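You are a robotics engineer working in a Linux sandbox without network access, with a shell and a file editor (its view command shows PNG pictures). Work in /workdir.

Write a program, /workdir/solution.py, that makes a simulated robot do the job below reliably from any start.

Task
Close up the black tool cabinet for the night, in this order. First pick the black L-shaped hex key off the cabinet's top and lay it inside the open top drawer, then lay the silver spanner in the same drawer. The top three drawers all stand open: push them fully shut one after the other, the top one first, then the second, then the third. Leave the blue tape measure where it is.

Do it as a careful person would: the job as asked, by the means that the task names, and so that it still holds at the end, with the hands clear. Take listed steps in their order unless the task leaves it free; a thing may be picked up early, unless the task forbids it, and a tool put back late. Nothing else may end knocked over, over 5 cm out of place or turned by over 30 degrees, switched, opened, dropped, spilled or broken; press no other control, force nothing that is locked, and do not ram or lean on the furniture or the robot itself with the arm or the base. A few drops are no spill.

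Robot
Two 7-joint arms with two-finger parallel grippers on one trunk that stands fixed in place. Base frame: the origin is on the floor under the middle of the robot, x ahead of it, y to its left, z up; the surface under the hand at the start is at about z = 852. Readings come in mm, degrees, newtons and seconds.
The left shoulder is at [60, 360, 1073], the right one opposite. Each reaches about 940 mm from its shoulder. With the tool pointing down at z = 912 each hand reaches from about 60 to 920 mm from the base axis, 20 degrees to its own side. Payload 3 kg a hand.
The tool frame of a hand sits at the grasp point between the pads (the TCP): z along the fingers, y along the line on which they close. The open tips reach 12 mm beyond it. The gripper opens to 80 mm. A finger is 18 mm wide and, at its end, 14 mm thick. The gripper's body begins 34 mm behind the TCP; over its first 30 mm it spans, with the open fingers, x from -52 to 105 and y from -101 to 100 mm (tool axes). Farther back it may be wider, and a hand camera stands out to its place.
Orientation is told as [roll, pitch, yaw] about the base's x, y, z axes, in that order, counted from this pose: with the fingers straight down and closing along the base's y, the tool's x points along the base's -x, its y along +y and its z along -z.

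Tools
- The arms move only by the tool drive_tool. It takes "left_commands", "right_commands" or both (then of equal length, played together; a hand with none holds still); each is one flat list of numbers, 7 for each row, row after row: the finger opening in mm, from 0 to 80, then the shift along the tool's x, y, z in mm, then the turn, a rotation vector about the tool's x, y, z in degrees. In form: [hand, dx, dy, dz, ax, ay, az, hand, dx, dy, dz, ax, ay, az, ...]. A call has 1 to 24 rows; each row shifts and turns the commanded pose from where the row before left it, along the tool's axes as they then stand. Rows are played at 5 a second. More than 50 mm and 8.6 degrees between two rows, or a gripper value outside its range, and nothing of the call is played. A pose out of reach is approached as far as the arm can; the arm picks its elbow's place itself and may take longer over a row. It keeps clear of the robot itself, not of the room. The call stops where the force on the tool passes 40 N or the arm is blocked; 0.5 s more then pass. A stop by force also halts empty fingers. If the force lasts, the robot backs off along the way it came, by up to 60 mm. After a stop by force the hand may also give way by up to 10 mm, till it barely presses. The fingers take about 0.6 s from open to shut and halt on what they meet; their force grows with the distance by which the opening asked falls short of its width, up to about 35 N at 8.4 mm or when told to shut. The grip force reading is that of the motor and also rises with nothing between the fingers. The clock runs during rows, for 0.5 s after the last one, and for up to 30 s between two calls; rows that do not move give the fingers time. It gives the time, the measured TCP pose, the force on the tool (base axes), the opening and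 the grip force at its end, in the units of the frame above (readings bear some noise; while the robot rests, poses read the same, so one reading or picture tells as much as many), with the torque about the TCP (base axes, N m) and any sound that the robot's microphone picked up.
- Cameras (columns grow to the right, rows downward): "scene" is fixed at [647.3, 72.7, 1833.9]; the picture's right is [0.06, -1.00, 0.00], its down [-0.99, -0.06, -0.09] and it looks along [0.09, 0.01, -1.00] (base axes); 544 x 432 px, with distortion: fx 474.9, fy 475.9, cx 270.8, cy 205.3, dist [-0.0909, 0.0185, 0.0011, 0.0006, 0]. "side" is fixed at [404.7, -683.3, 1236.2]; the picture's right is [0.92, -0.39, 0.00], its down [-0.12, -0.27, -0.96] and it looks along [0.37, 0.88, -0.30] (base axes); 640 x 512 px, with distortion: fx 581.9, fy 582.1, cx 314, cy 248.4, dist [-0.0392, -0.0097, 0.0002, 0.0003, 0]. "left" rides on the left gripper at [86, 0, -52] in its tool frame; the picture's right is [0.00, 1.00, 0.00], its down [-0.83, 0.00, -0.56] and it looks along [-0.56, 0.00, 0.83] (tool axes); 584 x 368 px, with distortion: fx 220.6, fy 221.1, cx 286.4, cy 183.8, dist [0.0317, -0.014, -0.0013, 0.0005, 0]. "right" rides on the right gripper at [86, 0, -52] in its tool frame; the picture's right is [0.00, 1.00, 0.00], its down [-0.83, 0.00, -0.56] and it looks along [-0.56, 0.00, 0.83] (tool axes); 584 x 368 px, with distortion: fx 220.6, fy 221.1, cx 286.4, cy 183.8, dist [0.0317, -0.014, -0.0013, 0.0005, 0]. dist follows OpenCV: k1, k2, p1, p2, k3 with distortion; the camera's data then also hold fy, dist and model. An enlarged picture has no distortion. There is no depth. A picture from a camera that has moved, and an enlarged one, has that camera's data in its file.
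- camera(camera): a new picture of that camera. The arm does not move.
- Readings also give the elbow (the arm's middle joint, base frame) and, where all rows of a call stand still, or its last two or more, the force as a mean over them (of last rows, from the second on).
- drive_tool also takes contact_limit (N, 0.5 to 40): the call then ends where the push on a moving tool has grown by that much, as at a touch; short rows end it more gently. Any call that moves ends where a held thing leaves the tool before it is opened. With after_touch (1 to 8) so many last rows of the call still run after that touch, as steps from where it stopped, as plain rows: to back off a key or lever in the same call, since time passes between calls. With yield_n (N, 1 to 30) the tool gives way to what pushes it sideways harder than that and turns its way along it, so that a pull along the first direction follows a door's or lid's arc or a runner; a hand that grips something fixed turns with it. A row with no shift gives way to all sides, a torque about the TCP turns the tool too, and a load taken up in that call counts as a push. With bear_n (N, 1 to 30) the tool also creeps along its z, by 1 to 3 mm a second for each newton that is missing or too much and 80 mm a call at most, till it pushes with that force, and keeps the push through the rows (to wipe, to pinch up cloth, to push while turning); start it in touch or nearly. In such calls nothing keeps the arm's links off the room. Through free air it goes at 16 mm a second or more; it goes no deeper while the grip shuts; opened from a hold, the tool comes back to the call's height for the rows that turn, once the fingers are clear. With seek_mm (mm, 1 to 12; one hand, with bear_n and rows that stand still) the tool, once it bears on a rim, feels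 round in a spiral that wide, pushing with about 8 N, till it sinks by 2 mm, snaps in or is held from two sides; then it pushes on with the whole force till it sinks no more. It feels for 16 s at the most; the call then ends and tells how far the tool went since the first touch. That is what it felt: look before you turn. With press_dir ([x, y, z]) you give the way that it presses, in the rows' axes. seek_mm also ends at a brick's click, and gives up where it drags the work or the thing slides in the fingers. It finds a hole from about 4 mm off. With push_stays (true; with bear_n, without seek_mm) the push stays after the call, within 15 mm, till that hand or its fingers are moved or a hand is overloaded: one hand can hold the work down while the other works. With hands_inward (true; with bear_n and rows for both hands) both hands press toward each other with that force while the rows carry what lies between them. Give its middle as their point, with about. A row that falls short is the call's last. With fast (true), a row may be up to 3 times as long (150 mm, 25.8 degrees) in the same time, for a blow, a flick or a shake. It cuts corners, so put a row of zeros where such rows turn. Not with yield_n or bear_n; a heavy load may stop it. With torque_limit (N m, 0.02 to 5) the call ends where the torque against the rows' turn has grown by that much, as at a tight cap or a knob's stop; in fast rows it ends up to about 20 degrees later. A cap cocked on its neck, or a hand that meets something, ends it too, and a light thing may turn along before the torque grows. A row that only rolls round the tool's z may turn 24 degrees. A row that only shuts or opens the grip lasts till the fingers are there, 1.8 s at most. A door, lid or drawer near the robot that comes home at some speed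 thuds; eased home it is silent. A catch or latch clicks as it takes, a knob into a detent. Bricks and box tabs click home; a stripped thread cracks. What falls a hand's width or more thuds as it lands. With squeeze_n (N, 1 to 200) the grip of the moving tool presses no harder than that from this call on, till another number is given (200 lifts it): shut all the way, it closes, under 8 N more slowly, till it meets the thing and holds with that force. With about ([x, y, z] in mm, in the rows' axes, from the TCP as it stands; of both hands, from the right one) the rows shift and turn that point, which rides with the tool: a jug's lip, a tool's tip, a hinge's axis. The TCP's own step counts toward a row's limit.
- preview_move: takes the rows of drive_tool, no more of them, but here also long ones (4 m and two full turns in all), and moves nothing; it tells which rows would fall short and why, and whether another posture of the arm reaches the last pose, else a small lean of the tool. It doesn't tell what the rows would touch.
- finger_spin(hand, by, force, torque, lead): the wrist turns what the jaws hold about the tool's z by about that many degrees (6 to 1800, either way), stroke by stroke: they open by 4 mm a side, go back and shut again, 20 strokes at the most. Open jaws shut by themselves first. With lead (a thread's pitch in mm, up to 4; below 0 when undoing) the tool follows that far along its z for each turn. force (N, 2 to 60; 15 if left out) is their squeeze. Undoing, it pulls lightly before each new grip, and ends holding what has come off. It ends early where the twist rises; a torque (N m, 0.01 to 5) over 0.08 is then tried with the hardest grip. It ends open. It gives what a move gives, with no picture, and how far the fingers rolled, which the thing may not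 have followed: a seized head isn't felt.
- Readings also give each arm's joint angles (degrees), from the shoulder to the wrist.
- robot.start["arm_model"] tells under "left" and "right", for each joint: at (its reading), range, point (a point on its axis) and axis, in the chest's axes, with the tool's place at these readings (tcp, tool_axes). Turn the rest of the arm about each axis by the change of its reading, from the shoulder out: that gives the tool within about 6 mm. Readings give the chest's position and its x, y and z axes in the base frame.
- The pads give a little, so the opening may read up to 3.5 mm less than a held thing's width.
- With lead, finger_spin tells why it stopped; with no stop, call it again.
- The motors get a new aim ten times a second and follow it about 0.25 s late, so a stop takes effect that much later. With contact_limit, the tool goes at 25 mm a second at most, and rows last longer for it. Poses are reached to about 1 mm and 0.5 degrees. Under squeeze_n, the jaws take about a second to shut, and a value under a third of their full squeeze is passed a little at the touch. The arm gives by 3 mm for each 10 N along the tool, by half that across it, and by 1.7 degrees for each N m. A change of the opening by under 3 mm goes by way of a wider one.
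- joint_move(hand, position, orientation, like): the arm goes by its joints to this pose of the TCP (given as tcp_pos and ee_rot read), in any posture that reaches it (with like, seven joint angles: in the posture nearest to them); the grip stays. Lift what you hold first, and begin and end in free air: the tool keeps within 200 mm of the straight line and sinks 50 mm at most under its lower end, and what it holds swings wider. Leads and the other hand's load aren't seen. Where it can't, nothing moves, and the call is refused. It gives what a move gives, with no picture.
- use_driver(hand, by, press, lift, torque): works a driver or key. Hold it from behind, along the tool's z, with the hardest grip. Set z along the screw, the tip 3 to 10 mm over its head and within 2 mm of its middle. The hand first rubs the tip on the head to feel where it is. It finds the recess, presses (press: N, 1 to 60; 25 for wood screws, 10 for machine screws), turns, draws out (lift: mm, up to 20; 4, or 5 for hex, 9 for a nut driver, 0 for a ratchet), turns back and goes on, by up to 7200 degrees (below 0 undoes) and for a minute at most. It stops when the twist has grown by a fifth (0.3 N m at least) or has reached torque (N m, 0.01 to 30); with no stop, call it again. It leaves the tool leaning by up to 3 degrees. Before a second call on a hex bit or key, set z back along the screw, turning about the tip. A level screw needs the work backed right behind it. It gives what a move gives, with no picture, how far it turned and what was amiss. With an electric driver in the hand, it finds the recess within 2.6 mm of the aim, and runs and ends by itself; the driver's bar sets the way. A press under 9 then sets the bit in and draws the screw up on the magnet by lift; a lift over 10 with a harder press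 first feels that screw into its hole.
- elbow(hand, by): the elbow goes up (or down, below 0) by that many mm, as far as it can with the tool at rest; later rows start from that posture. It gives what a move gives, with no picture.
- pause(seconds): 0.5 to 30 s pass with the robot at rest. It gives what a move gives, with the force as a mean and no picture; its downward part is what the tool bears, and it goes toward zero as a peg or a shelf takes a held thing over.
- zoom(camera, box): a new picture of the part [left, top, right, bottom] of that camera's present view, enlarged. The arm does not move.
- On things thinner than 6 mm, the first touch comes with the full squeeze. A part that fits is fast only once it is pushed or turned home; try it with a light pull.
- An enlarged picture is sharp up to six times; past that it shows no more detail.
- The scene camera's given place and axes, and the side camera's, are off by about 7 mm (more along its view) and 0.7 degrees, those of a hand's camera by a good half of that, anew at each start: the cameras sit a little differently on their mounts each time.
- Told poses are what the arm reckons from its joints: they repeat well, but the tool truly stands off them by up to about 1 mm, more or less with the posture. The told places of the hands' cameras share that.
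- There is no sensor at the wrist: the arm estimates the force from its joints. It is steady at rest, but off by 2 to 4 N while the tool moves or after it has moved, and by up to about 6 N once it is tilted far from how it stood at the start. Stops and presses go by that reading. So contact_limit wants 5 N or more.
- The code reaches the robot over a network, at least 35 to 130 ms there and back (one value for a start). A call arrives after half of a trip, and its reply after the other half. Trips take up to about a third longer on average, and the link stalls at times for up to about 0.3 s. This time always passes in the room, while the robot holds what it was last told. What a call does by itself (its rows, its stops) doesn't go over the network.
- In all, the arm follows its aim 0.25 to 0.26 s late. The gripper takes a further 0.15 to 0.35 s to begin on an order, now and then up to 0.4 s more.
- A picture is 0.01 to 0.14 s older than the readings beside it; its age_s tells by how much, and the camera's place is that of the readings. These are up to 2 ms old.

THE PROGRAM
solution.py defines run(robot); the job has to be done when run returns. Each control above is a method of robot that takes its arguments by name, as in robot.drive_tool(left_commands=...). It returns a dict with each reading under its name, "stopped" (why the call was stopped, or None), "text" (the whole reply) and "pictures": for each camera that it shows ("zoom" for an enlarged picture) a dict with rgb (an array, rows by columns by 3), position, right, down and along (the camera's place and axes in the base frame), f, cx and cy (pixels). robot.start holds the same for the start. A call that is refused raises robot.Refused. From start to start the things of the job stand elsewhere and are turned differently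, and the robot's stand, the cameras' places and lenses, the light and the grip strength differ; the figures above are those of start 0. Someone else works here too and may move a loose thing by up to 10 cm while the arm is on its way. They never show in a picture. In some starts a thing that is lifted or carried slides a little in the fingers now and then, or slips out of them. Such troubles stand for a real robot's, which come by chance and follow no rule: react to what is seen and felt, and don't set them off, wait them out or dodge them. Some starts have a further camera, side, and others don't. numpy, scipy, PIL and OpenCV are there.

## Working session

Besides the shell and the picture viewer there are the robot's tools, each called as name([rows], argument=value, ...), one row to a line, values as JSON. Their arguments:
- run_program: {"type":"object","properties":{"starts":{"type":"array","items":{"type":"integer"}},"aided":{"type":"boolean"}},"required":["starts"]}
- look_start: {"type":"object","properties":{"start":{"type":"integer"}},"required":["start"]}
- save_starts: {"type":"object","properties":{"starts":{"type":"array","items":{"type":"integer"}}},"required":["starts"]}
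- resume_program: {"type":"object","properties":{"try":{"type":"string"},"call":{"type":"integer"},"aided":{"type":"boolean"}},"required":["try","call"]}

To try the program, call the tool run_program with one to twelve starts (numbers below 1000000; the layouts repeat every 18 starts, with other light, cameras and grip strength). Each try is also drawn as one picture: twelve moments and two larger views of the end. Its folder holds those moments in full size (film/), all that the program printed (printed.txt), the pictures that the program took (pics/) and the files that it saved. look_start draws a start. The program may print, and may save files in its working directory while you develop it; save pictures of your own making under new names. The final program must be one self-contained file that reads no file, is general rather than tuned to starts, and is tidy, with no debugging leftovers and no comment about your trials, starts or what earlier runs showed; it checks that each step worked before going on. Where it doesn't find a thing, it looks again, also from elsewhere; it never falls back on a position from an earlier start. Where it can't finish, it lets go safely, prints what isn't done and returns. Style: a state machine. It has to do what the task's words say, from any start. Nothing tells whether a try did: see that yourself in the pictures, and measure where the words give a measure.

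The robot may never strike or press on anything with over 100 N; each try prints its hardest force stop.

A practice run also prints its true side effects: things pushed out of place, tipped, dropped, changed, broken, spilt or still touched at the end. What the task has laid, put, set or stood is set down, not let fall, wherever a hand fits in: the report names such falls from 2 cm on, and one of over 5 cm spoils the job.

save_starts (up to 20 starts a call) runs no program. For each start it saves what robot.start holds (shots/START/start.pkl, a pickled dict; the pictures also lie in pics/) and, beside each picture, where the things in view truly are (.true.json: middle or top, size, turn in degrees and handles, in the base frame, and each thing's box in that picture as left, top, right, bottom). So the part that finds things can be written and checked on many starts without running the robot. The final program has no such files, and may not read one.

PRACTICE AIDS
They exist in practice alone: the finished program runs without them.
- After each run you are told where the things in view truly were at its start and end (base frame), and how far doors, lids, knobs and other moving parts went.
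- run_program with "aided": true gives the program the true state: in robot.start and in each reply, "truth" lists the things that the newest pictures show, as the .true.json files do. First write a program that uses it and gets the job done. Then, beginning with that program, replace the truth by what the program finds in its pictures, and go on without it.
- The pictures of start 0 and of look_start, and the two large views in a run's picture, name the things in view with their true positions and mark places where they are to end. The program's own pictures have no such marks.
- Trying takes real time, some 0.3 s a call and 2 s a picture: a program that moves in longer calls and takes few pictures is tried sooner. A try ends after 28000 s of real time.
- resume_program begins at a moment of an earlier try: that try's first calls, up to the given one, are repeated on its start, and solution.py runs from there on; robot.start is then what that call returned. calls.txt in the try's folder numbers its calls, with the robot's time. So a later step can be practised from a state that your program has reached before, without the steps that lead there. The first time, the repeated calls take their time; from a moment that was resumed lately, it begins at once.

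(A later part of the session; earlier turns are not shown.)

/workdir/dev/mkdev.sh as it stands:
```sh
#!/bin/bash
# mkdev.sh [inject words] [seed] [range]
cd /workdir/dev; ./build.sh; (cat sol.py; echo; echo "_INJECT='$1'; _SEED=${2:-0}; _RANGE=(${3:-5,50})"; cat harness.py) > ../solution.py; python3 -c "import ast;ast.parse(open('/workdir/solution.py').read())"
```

```bash
cd /workdir/dev; cat src/50_job.py
```

```text
# ---------------------------------------------------------------- the job

class State(Enum):
    LOCATE = auto()        # find the cabinet
    SURVEY = auto()        # measure it closely with a hand's camera
    SEEK = auto()          # find the next thing
    APPROACH = auto()      # plan how to take it, and go over it
    AIM = auto()           # look at it again and come down to just above it
    SLIDE = auto()         # draw it to where the fingers can take it
    PINCH = auto()         # take hold of it
    CARRY = auto()         # lift it and bring it over the drawer
    PUT_BACK = auto()      # set it down where it lay, as its way is blocked
    RECOVER = auto()       # look where it went after it slipped
    WIDEN = auto()         # draw the drawer out further, so that what fell in comes to lie flat, in sight and in reach
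    LAY = auto()           # set it down and let go
    CONFIRM = auto()       # see that it lies in the drawer
    SHUT = auto()          # push the next drawer home
    INSPECT = auto()       # withdraw and see that all is shut
    GIVE_UP = auto()
    END = auto()


class Job:
    """The state machine. Each state has a method of its name, which returns the next state."""

    LOOKOUTS = (("left", 0.0), ("left", 40.0), ("right", -40.0), ("right", 0.0))
    VISITS = {State.LOCATE: 1 + len(LOOKOUTS), State.SURVEY: 3, State.SEEK: 14, State.APPROACH: 30, State.AIM: 40, State.SHUT: 4}

    def __init__(self, robot):
        self.rig = Rig(robot)
        self.eyes = Eyes(self.rig)
        self.to_lay, self.to_shut, self.mishaps = [KEY, SPANNER], [0, 1, 2], []
        self.at_work, self.hand = set(HANDS), None
        self.touch, self.failed, self.doubted = None, [], None
        self.visits, self.misses, self.inspections = Counter(), 0, 0

    def run(self):
        state = State.LOCATE
        while state is not State.END:
            self.visits[state] += 1
            if self.visits[state] > self.VISITS.get(state, 20):
                state = State.GIVE_UP
            try:
                state = getattr(self, state.name.lower())()
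            except Exception as trouble:
                print(f"Step {state.name} broke off: {trouble!r}")
                state = State.END if state is State.GIVE_UP else State.GIVE_UP
        left = ([f"the {shape.name} isn't laid in the drawer" for shape in self.to_lay]
                + [f"the {DRAWERS[index]} drawer isn't shut" for index in self.to_shut])
        if left:
            print("Not done: " + "; ".join(left) + ".", *self.mishaps)
        else:
            print("The three drawers are shut.", *(self.mishaps or ["The hex key and the spanner are laid in the top one."]))

    # ------------------------------------------------------------ shared steps

    def planner(self, without=None):
        return Planner(self.rig.cabinet, self.rig.arms, self.eyes.others(without), self.failed)

    def next_step(self):
        self.touch, self.failed, self.doubted = None, [], None
        self.visits, self.misses = Counter(), 0
        if self.to_lay:
            return State.APPROACH if self.to_lay[0] in self.eyes.things else State.SEEK
        return State.SHUT if self.to_shut else State.INSPECT

    def glide(self, hand, waypoints, swivel):
        """Go along a way by the joints; tells why it stopped early, else None."""
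        for pose, lean in self.planner().hops(hand, self.rig.pose(hand), waypoints, swivel):
            stopped = self.rig.swing(hand, pose, lean)
            if stopped:
                return stopped
        return None

    def park(self, hands):
        for hand in sorted(self.at_work & set(hands)):
            planner = self.planner()
            pose = planner.parking(hand, self.rig.cabinet.from_base(self.eyes.scene.position))
            way = planner.route(hand, self.rig.pose(hand), pose, self.rig.opening[hand])
            if not self.glide(hand, way, (planner.elbow(hand, [pose]) or (0.0,))[0]):
                self.at_work.discard(hand)
            self.rig.rest()

    def travel(self, hand, pose, swivel, opening):
        """Bring an empty hand to a pose, with the other one out of its way; tells whether it got there."""
        self.park(set(HANDS) - {hand})
        self.at_work.add(hand)
        self.hand = hand
        way = self.planner().route(hand, self.rig.pose(hand), pose, max(opening, self.rig.opening[hand]))
        self.rig.grip(hand, min(opening, self.rig.opening[hand]))
        stopped = self.glide(hand, way, swivel)
        self.rig.grip(hand, opening)
        return not stopped and self.rig.trim(hand, pose)

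    def withdraw(self):
        """Lift the empty hand straight off the surface under it, and open it for a clear view."""
        pose = self.rig.pose(self.hand)
        lifted = shifted(pose, z=max(HOVER_UP, TOP_Z + tip_drop(pose[4]) + HOVER_UP - pose[2]))
        self.rig.move(self.hand, [lifted, backed(lifted, HOVER_BACK)] if pose[2] > TOP_Z else [lifted], step=12.0)
        self.rig.grip(self.hand, 80.0)
        self.rig.rest()

    def let_go(self, pose):
        """Ease the held thing off the surface that it has touched, release it there and withdraw."""
        self.rig.move(self.hand, [shifted(pose, z=self.rig.pose(self.hand)[2] + 1.0 - pose[2])])
        self.rig.grip(self.hand, self.touch.width + RELEASE)
        self.withdraw()

    def choose(self, like=None):
        """A pinch for the next thing if there is one, else a slide; but a touch like the given one before all."""
        thing = self.eyes.things[self.to_lay[0]]
        planner = self.planner(without=thing.shape)
        touches = ((like and (planner.picks if like.width else planner.slides)(thing, like))
                   or planner.picks(thing) or planner.slides(thing))
        return touches[0] if touches else None

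    def holding(self):
        if not (self.touch and self.touch.width) or self.rig.opening[self.hand]:
            return False
        return self.touch.width - 5.0 < self.rig.gap(self.hand) < self.touch.width + 4.0

    def borne_out(self, thing):
        """Whether a new sighting puts the thing where a doubted one did."""
        return self.doubted is not None and self.doubted is not thing and self.doubted.apart(thing) < 8.0

    # ------------------------------------------------------------ finding the cabinet and the things

    def locate(self):
        """Look from above and, where that didn't serve, round the room with the hands' cameras."""
        if self.visits[State.LOCATE] == 1:
            self.rig.refer_to(search_cabinet(self.eyes.scene)[1])
            self.park(HANDS)
            views = [self.eyes.look("scene"), self.eyes.scene]
        else:
            hand, yaw = self.LOOKOUTS[self.visits[State.LOCATE] - 2]
            place = self.rig.cabinet.from_base((400.0, 180.0 * SIDE[hand], 1230.0))
            self.travel(hand, np.array([*place, yaw - self.rig.cabinet.yaw, 0.0]), 0.0, 80.0)
            views = [self.eyes.look(hand)]
        for view in views:
            score, cabinet = search_cabinet(view)
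            cabinet.out[0] = measure_opening(view, cabinet, 0)
            if score > 2.5 and cabinet.out[0]:
                self.eyes.survey.begin(cabinet)
                self.eyes.measure(view, 20.0 if view.camera == "scene" else 30.0, with_drawer=True)
                return State.SURVEY
        return State.LOCATE

    def survey(self):
        """Look back over the front rim at the drawer."""
        stands = self.planner().stands((hand, np.array([a, b, TRAVEL_Z - 10.0, -SIDE[hand] * yaw, 0.0])) for hand in HANDS
                                       for a, yaw in ((0.0, 155.0), (30.0, 125.0)) for b in (-240.0, -150.0, -50.0, 50.0, 150.0, 240.0))
        for hand, pose, swivel in stands[self.visits[State.SURVEY] - 1:][:1]:
            if self.travel(hand, pose, swivel, 80.0):
                self.eyes.measure(self.eyes.look(hand), 25.0, with_drawer=True)
                if self.eyes.survey.doubt[3] < 2.0:
                    return State.SEEK
        return State.SURVEY

    def seek(self):
        """Search the whole top and the drawer: from above and, where that didn't serve, with a hand's camera."""
        wanted, out = self.to_lay[0], self.rig.cabinet.out[0]
        surfaces = ((TOP_Z, 0.0, DEPTH), (FLOOR_Z, -out, 0.0))
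        self.misses += 1
        if self.misses % 2:
            self.park(HANDS)
            for z, a0, a1 in surfaces:
                if self.eyes.scan(self.eyes.close_up(a0, a1, z), wanted, z, ((a0 + a1) / 2, 0.0), HALF_WIDTH):
                    return State.APPROACH
            return State.SEEK
        for a, b in ((130.0, 190.0), (130.0, 0.0), (130.0, -190.0), (-130.0, -150.0), (-130.0, 150.0)):
            stands = (stand for back in (0.0, 60.0, 120.0) for stand in self.planner().stands(
                (hand, np.array([a - back, b, TRAVEL_Z + 20.0, yaw, 34.0])) for hand in HANDS for yaw in (135.0, 180.0, 225.0)))
            for hand, pose, swivel in itertools.islice(stands, 1):
                if self.travel(hand, pose, swivel, 80.0):
                    view = self.eyes.look(hand)
                    self.eyes.measure(view, 8.0)
                    if any(self.eyes.scan(view, wanted, z, (a + 50.0, b), 260.0) for z, _, _ in surfaces):
                        return State.APPROACH
        self.eyes.things.pop(wanted, None)
        return State.WIDEN if self.visits[State.LAY] or self.visits[State.RECOVER] else State.SEEK

    # ------------------------------------------------------------ laying a thing in the drawer

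    def approach(self):
        self.touch = touch = self.choose()
        if touch is None:
            self.failed = []
            return State.WIDEN if self.eyes.things[self.to_lay[0]].z == FLOOR_Z else State.SEEK
        if self.travel(touch.hand, touch.hover, touch.swivel, 80.0):
            return State.AIM
        self.failed.append(touch)
        return State.APPROACH

    def aim(self):
        hand, planned, old = self.hand, self.touch, self.eyes.things[self.to_lay[0]]
        view = self.eyes.look(hand)
        self.eyes.measure(view, 8.0)
        if self.eyes.scan(view, old.shape, old.z, old.middle, 200.0):
            self.misses = 0
        elif not self.borne_out(old):
            self.doubted = old
            return State.SEEK
        self.touch = touch = planned and self.choose(like=planned)
        if not (touch and touch.resembles(planned)):
            return State.APPROACH
        if not self.rig.reaches(hand, [*touch.approach, *touch.way]):
            self.failed.append(touch)
            return State.APPROACH
        self.rig.grip(hand, touch.opening)
        if self.rig.move(hand, touch.approach[:3], step=12.0, turn_step=4.0) or not self.rig.trim(hand, touch.above):
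            self.failed.append(touch)
        elif not touch.width:
            return State.SLIDE
        elif self.borne_out(touch.thing) or not self.eyes.has_left(hand, touch.thing):
            return State.PINCH
        self.doubted = touch.thing
        self.rig.move(hand, [touch.hover], step=12.0)
        self.rig.grip(hand, 80.0)
        self.rig.rest()
        return State.AIM

    def slide(self):
        touch, hand = self.touch, self.hand
        height = self.rig.touch_down(hand, touch.pose)
        if -5.5 < height < 4.0:
            self.rig.move(hand, [shifted(touch.pose, z=height - 1.0)])
            self.rig.move(hand, [shifted(touch.way[0], z=height - 1.0)], step=6.0, turn_step=2.0, contact_limit=20.0)
            self.rig.rest()
            end = self.rig.pose(hand)
            self.eyes.things[touch.thing.shape] = touch.thing.moved(touch.pose[:2], end[:2] - touch.pose[:2], end[3] - touch.pose[3])
        self.withdraw()
        self.failed.append(touch)
        self.touch = None
        return State.AIM

    def pinch(self):
        touch, hand = self.touch, self.hand
        if self.rig.touch_down(hand, touch.pose) < 2.8:
            self.rig.grip(hand, 0.0)
            self.rig.rest()
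            if self.holding():
                return State.CARRY
            self.rig.grip(hand, touch.opening)
        self.withdraw()
        self.failed.append(touch)
        self.doubted = touch.thing
        return State.AIM

    def carry(self):
        touch, hand = self.touch, self.hand
        stopped = self.rig.move(hand, touch.way[:1], step=8.0)
        if not stopped and self.holding():
            stopped = self.glide(hand, touch.way[1:-1], touch.swivel)
        if not stopped and self.holding():
            stopped = not self.rig.trim(hand, touch.way[-2])
        if not self.holding():
            return State.RECOVER
        return State.PUT_BACK if stopped else State.LAY

    def put_back(self):
        touch, hand = self.touch, self.hand
        pose = self.rig.pose(hand)
        self.failed.append(touch)
        for waypoint in (shifted(pose, z=touch.way[0][2] - pose[2]), touch.way[0]):
            if self.rig.move(hand, [waypoint], step=12.0, turn_step=4.0) and self.holding():
                return State.GIVE_UP
            if not self.holding():
                return State.RECOVER
        self.rig.touch_down(hand, touch.pose)
        self.let_go(touch.pose)
        return State.AIM

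    def recover(self):
        shape, place = self.to_lay[0], self.rig.pose(self.hand)[:2]
        del self.eyes.things[shape]
        if self.visits[State.RECOVER] > 1:
            self.failed.append(self.touch)
        self.rig.grip(self.hand, self.touch.width + RELEASE)
        self.withdraw()
        view = self.eyes.look(self.hand)
        found = any(self.eyes.scan(view, shape, z, place, 230.0) for z in (TOP_Z, FLOOR_Z)[::1 if place[0] > 0.0 else -1])
        return State.APPROACH if found else State.SEEK

    def widen(self):
        pull = self.visits[State.WIDEN] < 4 and self.planner().pull()
        if not pull:
            shape = self.to_lay.pop(0)
            where = "lies in the drawer as it fell" if shape in self.eyes.things else "wasn't seen again"
            self.mishaps.append(f"The {shape.name} left the hand and {where}.")
            return self.next_step()
        hand, (above, behind, end), swivel = pull
        if self.travel(hand, above, swivel, 0.0) and self.rig.reaches(hand, [behind, end]):
            if not self.rig.move(hand, [behind], step=5.0, contact_limit=8.0):
                self.rig.move(hand, [end], step=4.0, contact_limit=22.0)
                self.rig.rest()
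                pose = self.rig.pose(hand)
                self.eyes.note_pull(max(0.0, PANEL + 9.0 - pose[0] - self.rig.cabinet.out[0]))
                self.rig.move(hand, [shifted(pose, a=12.0)], step=6.0)
            self.withdraw()
        self.misses = 0
        return State.SEEK

    def lay(self):
        touch, berth = self.touch, self.touch.way[-1]
        height = self.rig.touch_down(self.hand, berth)
        if not self.holding():
            return State.RECOVER
        if height > 15.0:
            return State.PUT_BACK
        self.let_go(berth)
        laid = touch.thing.moved(touch.pose[:2], berth[:2] - touch.pose[:2], berth[3] - touch.pose[3])
        laid.z = FLOOR_Z
        self.eyes.things[laid.shape] = laid
        return State.CONFIRM

    def confirm(self):
        laid = self.eyes.things[self.to_lay[0]]
        if not self.eyes.scan(self.eyes.look(self.hand), laid.shape, FLOOR_Z, laid.middle, 130.0):
            self.park(HANDS)
            if not self.eyes.scan(self.eyes.close_up(-self.rig.cabinet.out[0], 0.0, FLOOR_Z), laid.shape, FLOOR_Z, laid.middle, 200.0):
                return State.SEEK
        self.to_lay.pop(0)
        return self.next_step()

    # ------------------------------------------------------------ shutting the drawers

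    def shut(self):
        index, cabinet = self.to_shut[0], self.rig.cabinet
        if index or self.failed:
            cabinet.out[index] = measure_opening(self.eyes.look("scene"), cabinet, index) or cabinet.out[index]
        self.eyes.things = {shape: thing for shape, thing in self.eyes.things.items() if thing.z == TOP_Z}
        pushes = self.planner().pushes(index, self.hand)
        if not pushes:
            return State.GIVE_UP
        push, hand = pushes[0], pushes[0].hand
        self.failed.append(push)
        if not self.travel(hand, push.pose(push.length), push.swivel, 0.0) or not self.rig.reaches(hand, push.stations[1:]):
            return State.SHUT
        quick = np.linspace(push.length, 20.0, int(push.length / 15.0) + 2)[1:]
        if not self.rig.follow(hand, [push.pose(out) for out in quick], contact_limit=22.0):
            self.rig.follow(hand, [push.pose(out) for out in np.arange(18.5, -11.0, -1.25)], contact_limit=15.0)
        self.rig.rest()
        end = self.rig.pose(hand)
        left = push.pose(0.0)[0] - end[0]
        self.rig.move(hand, [shifted(end, a=-70.0)], step=12.0)
        self.rig.rest()
        if left > 5.0:
            cabinet.out[index] = left
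            return State.SHUT
        cabinet.out[self.to_shut.pop(0)] = 0.0
        return self.next_step()

    def inspect(self):
        self.park(HANDS)
        view, cabinet = self.eyes.look("scene"), self.rig.cabinet
        cabinet.out = [measure_opening(view, cabinet, index) or 0.0 for index in range(3)]
        self.to_shut = [index for index in range(3) if cabinet.out[index]]
        self.inspections += 1
        return self.next_step() if self.to_shut and self.inspections < 3 else State.END

    def give_up(self):
        """Set down whatever is held, where it came from or else on what is under it, and withdraw."""
        if self.holding():
            self.put_back()
        if self.holding():
            pose = self.rig.pose(self.hand)
            floor = shifted(pose, z=FLOOR_Z + tip_drop(pose[4]) - pose[2])
            self.rig.touch_down(self.hand, floor)
            self.let_go(floor)
        self.park(HANDS)
        return State.END


def run(robot):
    Job(robot).run()
```

```bash
cd /workdir/dev; cat src/30_view.py src/32_survey.py src/34_things.py
```

```text
# ---------------------------------------------------------------- pictures

FINGER_HULL = np.array([(x, y, z) for x in (-11.0, 11.0) for y, z in ((-1, 13), (15, 13), (-1, -7), (33, -24), (40, -40), (8, -40))])
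FINGER_EDGES = np.array([[(9.0, 8.9, 7.6), (9.0, 9.0, -4.3)], [(6.1, 7.7, -5.2), (-7.5, 8.0, -5.0)],
                         [(9.0, 13.7, -4.2), (9.0, 13.6, 7.7)], [(10.0, 24.5, -21.1), (10.0, 15.5, -7.8)],
                         [(-10.0, 8.9, -6.1), (-10.0, 13.8, -15.7)]])


def cut(start, end, length=40.0):
    """A straight edge in short pieces, each with its two ends."""
    stops = np.linspace(start, end, max(1, int(np.linalg.norm(np.subtract(end, start)[:3]) / length)) + 1)
    return np.stack([stops[:-1], stops[1:]], axis=1)


class View:
    """One picture with its camera's data. The mount is that camera's error: a shift and a turn in its own axes."""

    def __init__(self, camera, picture, mount):
        self.camera, self.mount = camera, mount
        self.rgb = np.asarray(picture["rgb"], np.float32)
        self.grey = self.rgb.mean(axis=2)
        self.free = np.pad(np.ones(np.subtract(self.grey.shape, 4), np.float32), 2)
        self.position = np.array(picture["position"], float)
        self.axes = np.array([picture[name] for name in ("right", "down", "along")], float)
        self.focal = np.array([picture["f"], picture.get("fy", picture["f"])])
        self.centre = np.array([picture["cx"], picture["cy"]])
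        self.lens = np.zeros(5) if picture.get("dist") is None else np.array(picture["dist"], float)
        self.fingers = np.empty((0, 2, 3))

    def project(self, points, mount=None):
        """The pixels of points in the base frame; far off the picture for those that the lens can't see."""
        mount = self.mount if mount is None else mount
        local = ((points - self.position) @ self.axes.T - mount[:3]) @ Rotation.from_rotvec(mount[3:], degrees=True).as_matrix()
        x, y = (local[..., i] / np.maximum(local[..., 2], 1e-3) for i in (0, 1))
        k1, k2, p1, p2, _ = self.lens
        r2 = np.minimum(x * x + y * y, 3.0)
        x, y = np.clip(x, -9.0, 9.0), np.clip(y, -9.0, 9.0)
        radial = 1.0 + k1 * r2 + k2 * r2 * r2 + 2.0 * (p1 * y + p2 * x) * (r2 < 3.0)
        return self.centre + self.focal * np.stack([x * radial + p2 * r2, y * radial + p1 * r2], axis=-1)

    def outline(self, points, margin):
        """A mask of the hull of some points, widened by a few pixels."""
        mask = np.zeros_like(self.free)
        points = points[(points - self.position) @ self.axes[2] > 10.0]
        if len(points):
            hull = cv2.convexHull(np.round(self.project(points)).astype(np.int32))
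            cv2.fillConvexPoly(mask, hull, 1.0)
            cv2.polylines(mask, [hull], True, 1.0, 2 * margin + 1)
        return mask

    def show_fingers(self, position, axes, gap):
        """Note where the camera's own fingers are: they hide things, and when wide open their edges are landmarks."""
        for side in (-1.0, 1.0):
            self.free *= 1.0 - self.outline(position + ((FINGER_HULL + (0.0, gap / 2, 0.0)) * (1.0, side, 1.0)) @ axes.T, 3)
        if gap > 70.0:
            edges = np.concatenate([cut(*edge, 4.0) for edge in FINGER_EDGES + (0.0, gap / 2, 0.0)])
            self.fingers = position + np.r_[edges[:, ::-1], edges * (1.0, -1.0, 1.0)] @ axes.T

    def without(self, cabinet, things):
        """The same view with these things masked out."""
        view = copy.copy(self)
        for part in (part for thing in things for part in thing.corners().reshape(-1, 8, 3)):
            view.free = view.free * (1.0 - self.outline(cabinet.to_base(part), 3))
        return view

    def hide(self, spheres):
        """Mask out parts of the robot."""
        depths = (spheres[:, :3] - self.position) @ self.axes[2]
        slants = np.linalg.norm(spheres[:, :3] - self.position, axis=1) / np.maximum(depths, 1.0)
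        for pixel, depth, slant, radius in zip(self.project(spheres[:, :3]), depths, slants, spheres[:, 3]):
            if depth > radius and slant < 2.5:
                cv2.circle(self.free, np.round(pixel).astype(int).tolist(), int(self.focal[0] * slant * (radius + 12.0) / depth), 0.0, -1)


def sample(image, pixels):
    pixels = np.asarray(pixels, np.float32)
    return cv2.remap(image, pixels.reshape(len(pixels), -1, 2), None, cv2.INTER_LINEAR).reshape(pixels.shape[:-1] + image.shape[2:])


class Chart:
    """A square of a level plane, cut into cells; its rows are counted along the first axis."""

    def __init__(self, middle, reach, cell):
        self.middle, self.cell, self.half = np.asarray(middle, float), cell, int(reach / cell)
        steps = np.arange(-self.half, self.half + 1) * cell
        self.places = self.middle + np.stack(np.meshgrid(steps, steps, indexing="ij"), axis=-1)

    def points(self, z):
        return np.dstack([self.places, np.full(self.places.shape[:2], z)])

    def slopes(self, layer, known, blur, most):
        """A layer's gradient per mm, cut off at a given size, and zero where the layer isn't known."""
        known = (known > 0.99).astype(np.float32)
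        smooth = cv2.GaussianBlur(layer * known, (0, 0), blur) / (cv2.GaussianBlur(known, (0, 0), blur) + 1e-6)
        slopes = np.dstack(np.gradient(smooth, self.cell)) * cv2.erode(known, np.ones((3, 3)))[..., None]
        return (slopes * most / np.maximum(np.linalg.norm(slopes, axis=2, keepdims=True), most)).astype(np.float32)

    def turned(self, layer, yaw):
        """The layer with its rows counted along another direction."""
        return cv2.warpAffine(layer, cv2.getRotationMatrix2D((self.half, self.half), -yaw, 1.0), layer.shape[:2])

    def turned_slopes(self, slopes, yaw):
        along, across = cv2.split(self.turned(slopes, yaw))
        c, s = float(np.cos(np.radians(yaw))), float(np.sin(np.radians(yaw)))
        return c * along + s * across, c * across - s * along

    def mean(self, layer, x0, x1, y0, y1):
        """For each cell, the layer's mean over a rectangle placed from that cell."""
        size = [2 * round(abs(high - low) / self.cell / 2) + 1 for low, high in ((y0, y1), (x0, x1))]
        return self.offset(cv2.blur(layer, size, borderType=cv2.BORDER_CONSTANT), (x0 + x1) / 2, (y0 + y1) / 2)

    def offset(self, layer, x, y):
        """For each cell, the layer's value so far from it."""
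        return cv2.warpAffine(layer, np.array([[1.0, 0.0, -y / self.cell], [0.0, 1.0, -x / self.cell]]), layer.shape)

    def peak(self, layer, yaw):
        """The highest value of a turned layer, and its place."""
        index = np.unravel_index(layer.argmax(), layer.shape)
        return float(layer[index]), self.middle + turn((np.array(index) - self.half) * self.cell, yaw)


def search_cabinet(view):
    """The cabinet's rough place in a picture: a dark top with a drawer toward the robot. Gives (score, cabinet)."""
    chart, light = Chart((600.0, 0.0), 1150.0, 6.0), np.log(cv2.GaussianBlur(view.grey, (0, 0), 1.0) + 8.0)
    top, low = (view.project(chart.points(z)) for z in (RIM_Z, HANDLE_Z - 5.0))
    top_slopes, low_slopes = (chart.slopes(sample(light, pixels), sample(view.free, pixels), 0.9, 0.025) / 0.025 for pixels in (top, low))
    darkest = np.percentile(light[view.free > 0.5], 20)
    dark = ((1.0 - np.clip((sample(light, top) - darkest - 0.25) / 0.12, 0.0, 4.0)) * sample(view.free, top)).astype(np.float32)
    best = -np.inf, Cabinet(np.array([2000.0, 0.0]), 0.0)
    for yaw in np.arange(-90.0, 91.0, 1.5):
        (along, across), (low_along, low_across) = (chart.turned_slopes(slopes, yaw) for slopes in (top_slopes, low_slopes))
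        handle = chart.mean(-low_along, 0.0, 0.0, -HALF_HANDLE, HALF_HANDLE)
        score = (chart.mean(along, DEPTH, DEPTH, -HALF_WIDTH, HALF_WIDTH)
                 + 0.5 * chart.mean(along, RIM, RIM, -HALF_DRAWER, HALF_DRAWER)
                 + cv2.dilate(handle, np.ones((75, 1)), anchor=(0, 74))
                 + 2.0 * chart.mean(chart.turned(dark, yaw), 10.0, DEPTH - 10.0, 10.0 - HALF_WIDTH, HALF_WIDTH - 10.0))
        for side in (-1, 1):
            score += side * (0.8 * chart.mean(across, 0.0, DEPTH, side * HALF_WIDTH, side * HALF_WIDTH)
                             + 0.3 * chart.mean(low_across, -100.0, 0.0, side * HALF_DRAWER, side * HALF_DRAWER))
            score -= 0.2 * chart.mean(along, 0.0, 0.0, side * (HALF_WIDTH - 25.0), side * HALF_WIDTH)
        value, at = chart.peak(score, yaw)
        if value > best[0] and turn(at, -yaw)[0] > 300.0:
            best = value, Cabinet(at, yaw)
    return best


def measure_opening(view, cabinet, index):
    """How far a drawer is out, from where its dark inside ends at the bright handle; 0 if no inside shows, None if it is hidden."""
    eye, z = cabinet.from_base(view.position), HANDLE_Z + 4.0 - index * DRAWER_STEP
    overhangs = [(0.0, RIM_Z)] + [(-HANDLE, HANDLE_Z - upper * DRAWER_STEP - down) for upper in range(index) for down in (0.0, LIP)]
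    covered = max(0.0, *((eye[0] - a) * (eye[2] - z) / (eye[2] - height) - eye[0] for a, height in overhangs))
    outs = np.arange(covered + 12.0, 460.0)
    pixels = view.project(cabinet.to_base(np.stack(np.broadcast_arrays(-outs[:, None], np.arange(-280.0, 281.0, 5.0), z), axis=-1)))
    seen = sample(view.free, pixels) > 0.99
    light = np.ma.median(np.ma.array(sample(view.grey, pixels) + 8.0, mask=~seen), axis=1).filled(np.nan)
    light[seen.sum(axis=1) < 15] = np.nan
    mat = view.project(cabinet.to_base(Chart((DEPTH / 2, 0.0), 200.0, 10.0).points(TOP_Z)))
    if np.median(light[:5]) > 1.7 * np.percentile(sample(view.grey, mat) + 8.0, 40):
        return 0.0
    for i in range(len(outs) - 32):
        if np.isnan(light[i:i + 9]).any():
            break
        if light[i + 8] > 1.7 * light[i]:
            return outs[i + np.nanargmax(light[i + 2:i + 31] - light[i:i + 29])] + 1.0 + HANDLE_ROOT
    return None


class Survey:
    """Fits the cabinet's place, its top drawer's opening and the cameras' mounts to the edges in the pictures."""

    SPREAD = np.array([80.0, 80.0, 6.0, 80.0, 4.0, 4.0, 9.0, 0.45, 0.45, 0.45] + [2.5, 2.5, 5.0, 0.25, 0.25, 0.25] * 2)
    MOUNTS = {"scene": slice(4, 10), "left": slice(10, 16), "right": slice(16, 22)}
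    BLEED = 0.27                          # pixels by which a bright side spreads into a dark one

    def __init__(self):
        self.state, self.guess, self.doubt, self.marks = np.zeros(22), np.zeros(22), self.SPREAD, []
        self.drawn = 0.0                  # how far the top drawer was drawn out since it was measured

    def mount(self, camera):
        return self.state[self.MOUNTS[camera]]

    def begin(self, cabinet):
        self.guess[:4] = *cabinet.at, cabinet.yaw, cabinet.out[0]
        self.state[:], self.marks = self.guess, []

    def cabinet(self):
        """The cabinet as fitted; the lower drawers, which the top one hides, are taken to be as far out."""
        return Cabinet(self.state[:2].copy(), self.state[2], [self.state[3] + self.drawn, self.state[3], self.state[3]])

    def edges(self, view, with_drawer):
        """The cabinet's edges in sight, in pieces that have their brighter side to the right.

        A point's fourth number tells whether it moves with the drawer, and its fifth whether the edge
        is plain enough to be measured; the others only help to tell the plain ones from their neighbours.
        """
        eye, out, lines = self.cabinet().from_base(view.position), self.state[3], []
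        middle = np.array([DEPTH / 2, 0.0, 0.0, 0.0, 0.0])
        for facing in (0.0, 90.0, 180.0, 270.0):
            reach, half = (HALF_WIDTH, DEPTH / 2) if facing % 180.0 else (DEPTH / 2, HALF_WIDTH)
            inside = reach - RIM - turn(eye - middle[:3], -facing)[0]
            band = view.focal[0] * (RIM_Z - TOP_Z) * inside / (inside ** 2 + (eye[2] - TOP_Z) ** 2)
            from_afar = view.camera == "scene"
            ridges = [(reach - RIM - 0.7, TOP_Z, -1.0, 1.0)] if band > 2.5 else []
            if band > 2.5 or (from_afar and band > 0.5):
                ridges.append((reach - RIM, RIM_Z - 1.0, 1.0, 0.0))
            if facing != 180.0 and inside > 0.0:
                ridges.append((reach - 0.5, RIM_Z - 1.5, 1.0, float(from_afar and band <= 2.5)))
            if facing == 180.0 and from_afar and inside < -90.0:
                ridges.append((reach - 0.5, RIM_Z - 1.5, -1.0, 1.0))
            lines += [middle + turn([(x, end * way * (half - 20.0), z, 0.0, plain) for end in (-1, 1)], facing)
                      for x, z, way, plain in ridges]
        inner = -10.0 - max(eye[0], 0.0) * (RIM_Z - WALL_Z) / (eye[2] - RIM_Z)
        if with_drawer and inner > 70.0 - out:
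            lines += [[(a, side * HALF_DRAWER, WALL_Z, 0.0, 1.0) for a in (inner, 30.0 - out)[::side]]
                      for side in (-1, 1) if side * eye[1] < HALF_DRAWER - 15.0]
        if with_drawer and inner > 10.0 - out and (view.camera == "scene" or eye[0] > PANEL - out):
            ridges = [(HANDLE_ROOT, PANEL_Z, 1.0), (PANEL - 3.0, PANEL_Z, 0.0)] if eye[0] > PANEL - out else [(HANDLE_ROOT, HANDLE_Z, 1.0)]
            lines += [[(a, b, z, 1.0, plain) for b in (290.0, -290.0)] for a, z, plain in ridges]
        return np.concatenate([cut(*line) for line in lines])

    @staticmethod
    def placed(points, state):
        """Points in the base frame; those of the fingers, which have three numbers, are so already."""
        if points.shape[-1] == 3:
            return points
        return turn(points[..., :3] - points[..., 3:4] * (state[3], 0.0, 0.0), state[2]) + (*state[:2], 0.0)

    def across(self, view, points, normals):
        """Where points lie in the picture, measured along their normals, and how that changes with the state."""
        def at(state):
            return (view.project(self.placed(points, state), state[self.MOUNTS[view.camera]]) * normals).sum(axis=1)

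        here, rates = at(self.state), np.zeros((len(points), len(self.state)))
        for i in np.r_[0:4, self.MOUNTS[view.camera]]:
            rates[:, i] = (at(self.state + 0.01 * np.eye(len(self.state))[i]) - here) / 0.01
        return here, rates

    def match(self, view, pieces, ranges):
        """Mark edges in a picture, near where the best of all changes of the state within the ranges puts them."""
        on_cabinet, ends, rows = pieces.shape[-1] > 3, self.placed(pieces, self.state), np.arange(len(pieces))
        pixels = view.project(ends[:, :1] + np.linspace(0.05, 0.95, 10)[:, None] * np.diff(ends, axis=1))
        runs = pixels[:, -1] - pixels[:, 0]
        normals, offsets = unit(np.c_[-runs[:, 1], runs[:, 0]] + 1e-9), np.arange(-80, 81) / 2
        grid = pixels[:, :, None] + offsets[:, None] * normals[:, None, None]
        profile = cv2.GaussianBlur(sample(view.grey, grid).mean(axis=1), (7, 1), 1.2) + 8.0
        free = cv2.erode(sample(view.free if on_cabinet else np.ones_like(view.free), grid).min(axis=1), np.ones((1, 9))) > 0.99
        slope = np.gradient(profile, axis=1) * free * (np.linalg.norm(runs, axis=1) > 3.0)[:, None]
        support = cv2.GaussianBlur(np.clip(slope / np.sqrt(profile), -0.2, 1.2).astype(np.float32), (13, 1), 2.0)
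        here, rates = self.across(view, pieces.mean(axis=1), normals)
        changes = np.stack(np.meshgrid(*(np.linspace(-reach, reach, count) for reach, count in ranges.values())), axis=-1)
        tried = np.clip(np.round(2.0 * changes.reshape(-1, len(ranges)) @ rates[:, list(ranges)].T).astype(np.int16) + 80, 6, 154)
        window = tried[support[rows, tried].sum(axis=1).argmax()][:, None] + np.arange(-5, 6)
        peak = window[rows, slope[rows[:, None], window].argmax(axis=1)]
        before, top, after = (slope[rows, peak + step] for step in (-1, 0, 1))
        found = (top > 0.035 * profile[rows, peak]) & (top > before) & (top >= after) & (np.minimum(before, after) > 0.0)
        if on_cabinet:
            found &= pieces[:, 0, 4] > 0.5
        target = here + self.BLEED + offsets[peak] + 0.25 * (before - after) / np.minimum(before - 2.0 * top + after, -1e-6)
        spread = np.hypot(0.6, (7.0 if view.camera == "scene" else 2.0) * np.linalg.norm(rates[:, :2], axis=1))
        if found.any():
            self.marks.append((view, *(each[found] for each in (pieces.mean(axis=1), normals, target, spread))))

    def solve(self):
        """Fit the state to all marks, heeding stray ones less and less."""
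        if not self.marks:
            return
        here, rates, target, spread = (np.concatenate(part) for part in zip(*((*self.across(*mark[:3]), *mark[3:]) for mark in self.marks)))
        weights = spread ** -2.0
        for tolerance in (6.0, 3.0, 1.5, 1.0, 0.7, 0.7, 0.7):
            system = rates.T @ (weights[:, None] * rates) + np.diag(self.SPREAD ** -2.0)
            change = np.linalg.solve(system, rates.T @ (weights * (target - here)) + (self.guess - self.state) / self.SPREAD ** 2)
            weights = spread ** -2.0 / (1.0 + ((target - here - rates @ change) / (tolerance * spread)) ** 2) ** 2
        self.state += change
        self.doubt = np.sqrt(np.diag(np.linalg.inv(system)))

    def add(self, view, leeway, with_drawer=False):
        """Take in a picture in which the cabinet may be off by the leeway."""
        first, kept = self.MOUNTS[view.camera].start, len(self.marks)
        for share in (1.0, 0.2):
            del self.marks[kept:]
            if len(view.fingers):
                self.match(view, view.fingers, {i: (3.5 * share * max(self.doubt[i], 0.4), 21) for i in range(first, first + 3)})
                if share == 1.0:
                    self.solve()
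            count = 2 * int(np.clip(leeway * share / 3.0, 3.0, 11.0)) + 1
            ranges = {0: (leeway * share, count), 1: (leeway * share, count), 2: (0.06 * leeway * share, 7)}
            if with_drawer:
                ranges[3] = (min(leeway, 20.0) * share, 11)
            if view.camera == "scene":
                ranges[first + 2] = (20.0 * share, 5)
            self.match(view, self.edges(view, with_drawer), ranges)
            self.solve()


class Stencil:
    """How a flat thing looks from above: strokes (x0, y0, x1, y1, radius) less holes.

    It is brighter or darker than the ground by the given contrast at least. A dark bar may
    have a shining top facet, which is filled in up to the given width.
    """

    def __init__(self, shape, strokes, holes, contrast, facet=0, mirrors=(1.0,)):
        self.shape, self.tone, self.least, self.facet, self.mirrors = shape, np.sign(contrast), abs(contrast), facet, mirrors
        points = np.stack(np.meshgrid(np.arange(-100.0, 115.0), np.arange(-50.0, 51.0)), axis=-1).reshape(-1, 2)
        distances = np.array([self.distance(points, stroke) for stroke in strokes])
        outside = np.max([distances.min(axis=0), *(-self.distance(points, hole) for hole in holes)], axis=0)
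        near = outside < 6.0
        self.points, self.inside, zones = points[near], outside[near] < 0.0, distances.argmin(axis=0)[near]
        self.weights = np.where(self.inside, 1.0 / self.inside.sum(), -1.0 / (~self.inside).sum())
        x0, y0, x1, y1, _ = np.array(strokes)[zones].T
        left = (x1 - x0) * (self.points[:, 1] - y0) > (y1 - y0) * (self.points[:, 0] - x0)
        self.bodies = [(zones == zone) & self.inside for zone in range(len(strokes))]
        self.flanks = [[flank for side in (left, ~left) if (flank := (zones == zone) & ~self.inside & side).any()]
                       for zone in range(len(strokes))]

    @staticmethod
    def distance(points, stroke):
        offsets, run = points - stroke[:2], np.subtract(stroke[2:4], stroke[:2])
        share = np.clip(offsets @ run / max(run @ run, 1.0), 0.0, 1.0)
        return np.linalg.norm(offsets - share[:, None] * run, axis=1) - stroke[4]

    def layers(self, view, cabinet, chart, z):
        """A surface's tones, counted upward toward the thing's own, and which of its cells are in sight."""
        points = chart.points(z + 5.0)
        pixels = view.project(cabinet.to_base(points))
        known = ((sample(view.free, pixels) > 0.99) & cabinet.shows(points, cabinet.from_base(view.position))).astype(np.float32)
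        tones = float(self.tone) * np.log(sample(cv2.GaussianBlur(view.grey, (0, 0), 0.7), pixels) / 30.0 + 0.2)
        tones = np.where(known > 0.0, tones, cv2.blur(tones * known, (61, 61)) / (cv2.blur(known, (61, 61)) + 1e-3))
        if self.facet:
            disc = cv2.getStructuringElement(cv2.MORPH_ELLIPSE, (self.facet, self.facet))
            tones = cv2.morphologyEx(cv2.GaussianBlur(tones, (0, 0), 0.7), cv2.MORPH_CLOSE, disc)
        return tones, known

    def relief(self, tones, known):
        """By how much each cell stands out from the ground round it."""
        ground = cv2.medianBlur(np.clip(55.0 * tones + 128.5, 0.0, 255.0).astype(np.uint8), 35 if self.facet else 51)
        return np.clip(tones - (ground.astype(np.float32) - 128.0) / 55.0, 0.0, 6.0 * self.least) * known

    def candidates(self, chart, relief, z):
        """The few places where the stencil fits best on a coarse grid."""
        coarse, half, found = cv2.pyrDown(relief), 50, []
        for mirror, yaw in itertools.product(self.mirrors, np.arange(0.0, 360.0, 5.0)):
            cells = np.round(turn((self.points - self.shape.balance) * (1.0, mirror), yaw) / (2.0 * chart.cell)).astype(int) + half
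            kernel = np.zeros((2 * half + 1, 2 * half + 1), np.float32)
            np.add.at(kernel, tuple(cells.T), self.weights)
            fit = cv2.filter2D(coarse, -1, kernel, borderType=cv2.BORDER_CONSTANT)
            row, column = np.unravel_index(fit.argmax(), fit.shape)
            at = chart.places[2 * row, 2 * column] - turn(np.multiply(self.shape.balance, (1.0, mirror)), yaw)
            found.append(Thing(self.shape, at, yaw, z, mirror, float(fit.max())))
        best = []
        for thing in sorted(found, key=lambda each: -each.score):
            if len(best) < 6 and all(thing.apart(other) > 20.0 for other in best):
                best.append(thing)
        return best

    def under(self, chart, layer, thing):
        """A layer's values at the stencil's points."""
        return sample(layer, ((thing.spot(self.points) - chart.places[0, 0]) / chart.cell)[None, :, ::-1])[0]

    def contrasts(self, chart, tones, known, thing):
        """How well each stroke in sight stands out from both its sides; 1 is just credible."""
        tones, seen = self.under(chart, tones, thing), self.under(chart, known, thing) > 0.9
        return [6.0 * np.tanh((tones[body & seen].mean() - max(tones[flank & seen].mean() for flank in flanks)) / (6.0 * self.least))
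                for body, flanks in zip(self.bodies, self.flanks)
                if seen[body].mean() > 0.4 and all(seen[flank].mean() > 0.2 for flank in flanks)]

    def settle(self, chart, relief, known, rough):
        """Fit a candidate closely."""
        def changed(change):
            return rough.moved(rough.middle, change[:2], change[2])

        def misfit(change):
            return 1e-3 * self.least * (change @ change) - self.under(chart, relief, changed(change)) @ weights

        weights = self.weights * self.under(chart, known, rough)
        return changed(minimize(misfit, np.zeros(3), method="Nelder-Mead",
                                options={"initial_simplex": np.r_[[[-0.5] * 3], 2.0 * np.eye(3)], "xatol": 0.1, "fatol": 1.0}).x)

    def find(self, view, cabinet, z, middle, reach):
        """The best match on a surface round a place, or None. It is scored by its faintest stroke above all."""
        chart, matches = Chart(middle, reach, 1.0), []
        tones, known = self.layers(view, cabinet, chart, z)
        relief = self.relief(tones, known)
        for rough in self.candidates(chart, relief, z) if known.sum() > 2000.0 else ():
            thing = self.settle(chart, relief, known, rough)
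            contrasts = self.contrasts(chart, tones, known, thing)
            share = len(contrasts) / len(self.bodies)
            if share > 0.6 and cabinet.has_room_for(thing):
                thing.score = share ** 1.5 * (min(contrasts) + np.mean(contrasts)) / 2
                matches.append(thing)
        return max(matches, key=lambda thing: thing.score, default=None)

    def has_left(self, view, cabinet, thing):
        """Whether a picture shows that the thing no longer lies where it did."""
        chart = Chart(thing.middle, 125.0, 1.0)
        contrasts = self.contrasts(chart, *self.layers(view, cabinet, chart, thing.z), thing)
        return bool(contrasts) and np.mean(contrasts) < 0.7


STENCILS = {
    KEY: Stencil(KEY, ((0, 0, 50, 0, 4.8), (50, 0, 100, 0, 4.8), (0, 8, 0, 36, 4.8)), (), -0.09, facet=9, mirrors=(1.0, -1.0)),
    SPANNER: Stencil(SPANNER, ((-76, 0, -76, 0, 11.0), (-64, 0, -4, 0, 5.8), (-4, 0, 56, 0, 6.8), (73, 0, 73, 0, 15.0)),
                     ((-76, 0, -76, 0, 6.3), (77, 0, 95, 0, 6.5)), 0.12)}


def draw_tape(chart, z, eye, tape):
    """The tape measure's blue side discs and button, as an eye sees them against a level plane."""
    def drum(*rings):
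        angles = np.radians(np.arange(0.0, 360.0, 20.0))
        return [(radius * np.cos(angle) - 2.5, side * y, 33.0 + radius * np.sin(angle)) for radius, y in rings for angle in angles]

    side, image = np.sign(turn(eye[:2] - tape.at, -tape.yaw)[1]), np.zeros(chart.places.shape[:2], np.float32)
    for blue, points in ((1.0, drum((25.5, -15.0), (24.5, -18.0))), (0.0, drum((26.0, -15.0), (32.5, -10.0), (32.5, 10.0), (26.0, 15.0))),
                         (1.0, drum((25.5, 15.0), (24.5, 18.0))), (0.3, drum((14.0, 18.0))),
                         (1.0, [(x, y, height) for x, height in ((13.0, 66.0), (24.0, 66.0), (29.0, 56.0)) for y in (-7.0, 7.0)])):
        points = turn(points, tape.yaw) + (*tape.at, tape.z)
        places = eye[:2] + (points[:, :2] - eye[:2]) * (z - eye[2]) / (points[:, 2:] - eye[2])
        cells = np.round(16.0 * (places - chart.places[0, 0]) / chart.cell).astype(np.int32)
        cv2.fillConvexPoly(image, cv2.convexHull(cells[:, ::-1].copy()), blue, shift=4)
    return cv2.GaussianBlur(image, (0, 0), 1.2)


def find_tape(view, cabinet):
    """The tape measure on the cabinet's top; a score of 1 is just credible."""
    z, eye, chart = TOP_Z + 45.0, cabinet.from_base(view.position), Chart((DEPTH / 2, 0.0), HALF_WIDTH, 3.0)
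    colours = np.log(cv2.GaussianBlur(view.rgb, (0, 0), 0.8) + 12.0)
    blue = colours[..., 2] - (colours[..., 0] + colours[..., 1]) / 2
    pixels = view.project(cabinet.to_base(chart.points(z)))
    known = (sample(view.free, pixels) > 0.99) & (np.abs(chart.places[..., 0] - DEPTH / 2) < DEPTH / 2)
    if known.sum() < 300 or eye[2] < z + 60.0:
        return None
    blue = (np.clip((blue - np.median(sample(blue, pixels)[known]) - 0.12) / 0.25, 0.0, 1.0) * view.free).astype(np.float32)
    mass, at = chart.peak(cv2.blur(sample(blue, pixels) * known, (19, 19)), 0.0)
    if mass < 0.03:
        return None
    tape = Thing(TAPE, at, 0.0)
    for angles in (np.arange(0.0, 360.0, 10.0), np.arange(-20.0, 21.0, 4.0)):
        wide, close, fits = Chart(tape.at, 135.0, 1.5), Chart(tape.at, 99.0, 1.5), []
        seen = sample(blue, view.project(cabinet.to_base(wide.points(z))))
        for yaw in tape.yaw + angles:
            fit = cv2.matchTemplate(seen, draw_tape(close, z, eye, Thing(TAPE, tape.at, yaw)), cv2.TM_CCORR_NORMED)
            shift = (np.array(np.unravel_index(fit.argmax(), fit.shape)) - wide.half + close.half) * wide.cell
            fits.append(Thing(TAPE, tape.at + shift, yaw, score=float(fit.max()) / 0.6))
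        tape = max(fits, key=lambda each: each.score)
    return tape
```

```bash
cd /workdir/dev; ./mkdev.sh "rim" 1 "-110,0"; tail -3 ../solution.py; grep -n "_INJECT=" ../solution.py; cat brief.sh; cat rl.py; ls ..
```

```text
    finally:
        open('log.txt','w').write('\n'.join(_LOG)); builtins.print(' '.join(l.split()[1][:4] for l in _LOG if l.startswith('==')))
        pickle.dump(dict(start={a:b for a,b in robot.start.items() if a!='pictures'},pics=L.pics),open('pics.pkl','wb'))
1736:_INJECT='rim'; _SEED=1; _RANGE=(-110,0)
#!/bin/bash
# brief.sh RUN : states and key lines only
grep -E "^==|FIND (hex|span)|PLAN|HAS_LEFT|TOUCH|OPENING|PUSH|SEARCH|REFUSED|preview|Trace|Error|left the|blocked|passed|heard|DROP|SHIFT" /workdir/runs/$1/log.txt | grep -v "spanner s-\?0\.\|key s-\?0\.[0-4]" | cut -c1-${2:-140}
from tfind import *
from rect2 import tile
from plot import plot
import glob
class Run:
    def __init__(s,name):
        s.dir=glob.glob(f'/workdir/runs/*{name}*')[0] if not name.startswith('/') else name
        D=pickle.load(open(s.dir+'/pics.pkl','rb')); s.start=D['start']; s.P=D['pics']
    def get(s,i,final=False):
        e=s.P[i]; S=Survey(); S.state[:]=(s.P[min(i+1,len(s.P)-1)] if not final else s.P[-1])['state']; cab=S.cabinet(); cab.out=list(e['out'])
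        v=mkview(e['pic'],e['cam'],e['now'],s.start,S); th={}
        for n,sh,off in (('large hex key',KEY,(50,18)),('spanner',SPANNER,(0,0)),('tape measure',TAPE,(0,0))):
            if n in e['T']:
                r=e['T'][n]; y=r['yaw']-cab.yaw; th[sh.name]=Thing(sh,cab.from_base(r['centre'])[:2]-turn(off,y),y,TOP_Z if r['centre'][2]>930 else FLOOR_Z)
        return e,v,cab,th
def pic(v,k=1,lab=''):
    im=cv2.resize(gam(v.rgb,.6)[:,:,::-1],None,fx=k,fy=k,interpolation=cv2.INTER_CUBIC); cv2.putText(im,lab,(3,14),0,.5,(0,255,255)); return im
def patch(v,cab,mid,z,reach=110,cell=.6,things=(),lab=''):
    ch=Chart(mid,reach,cell); px=v.project(cab.to_base(ch.points(z+5.))); im=gam(sample(v.rgb,px),.5)[:,:,::-1].copy()
    kn=(sample(v.free,px)>.99)&cab.shows(ch.points(z+5.),cab.from_base(v.position)); im[~kn,0]=np.minimum(255,im[~kn,0].astype(int)+50)
    for t,col in things:
        if t is None: continue
        for x0,x1,y0,y1 in t.shape.parts:
            P=((t.spot([(x0,y0),(x1,y0),(x1,y1),(x0,y1)])-ch.places[0,0])/cell)[:,::-1]
            for p in P: cv2.circle(im,tuple(np.round(p).astype(int)),2,col,-1)
    cv2.putText(im,lab,(3,14),0,.45,(0,255,255)); return im
if __name__=='__main__':
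    R=Run(sys.argv[1]); cv2.imwrite('m1.png',tile([pic(R.get(int(i))[1],1,f"{i} {R.P[int(i)]['tag']}") for i in sys.argv[2:]],3))
dev
pics
runs
shots
solution.py
start0
```

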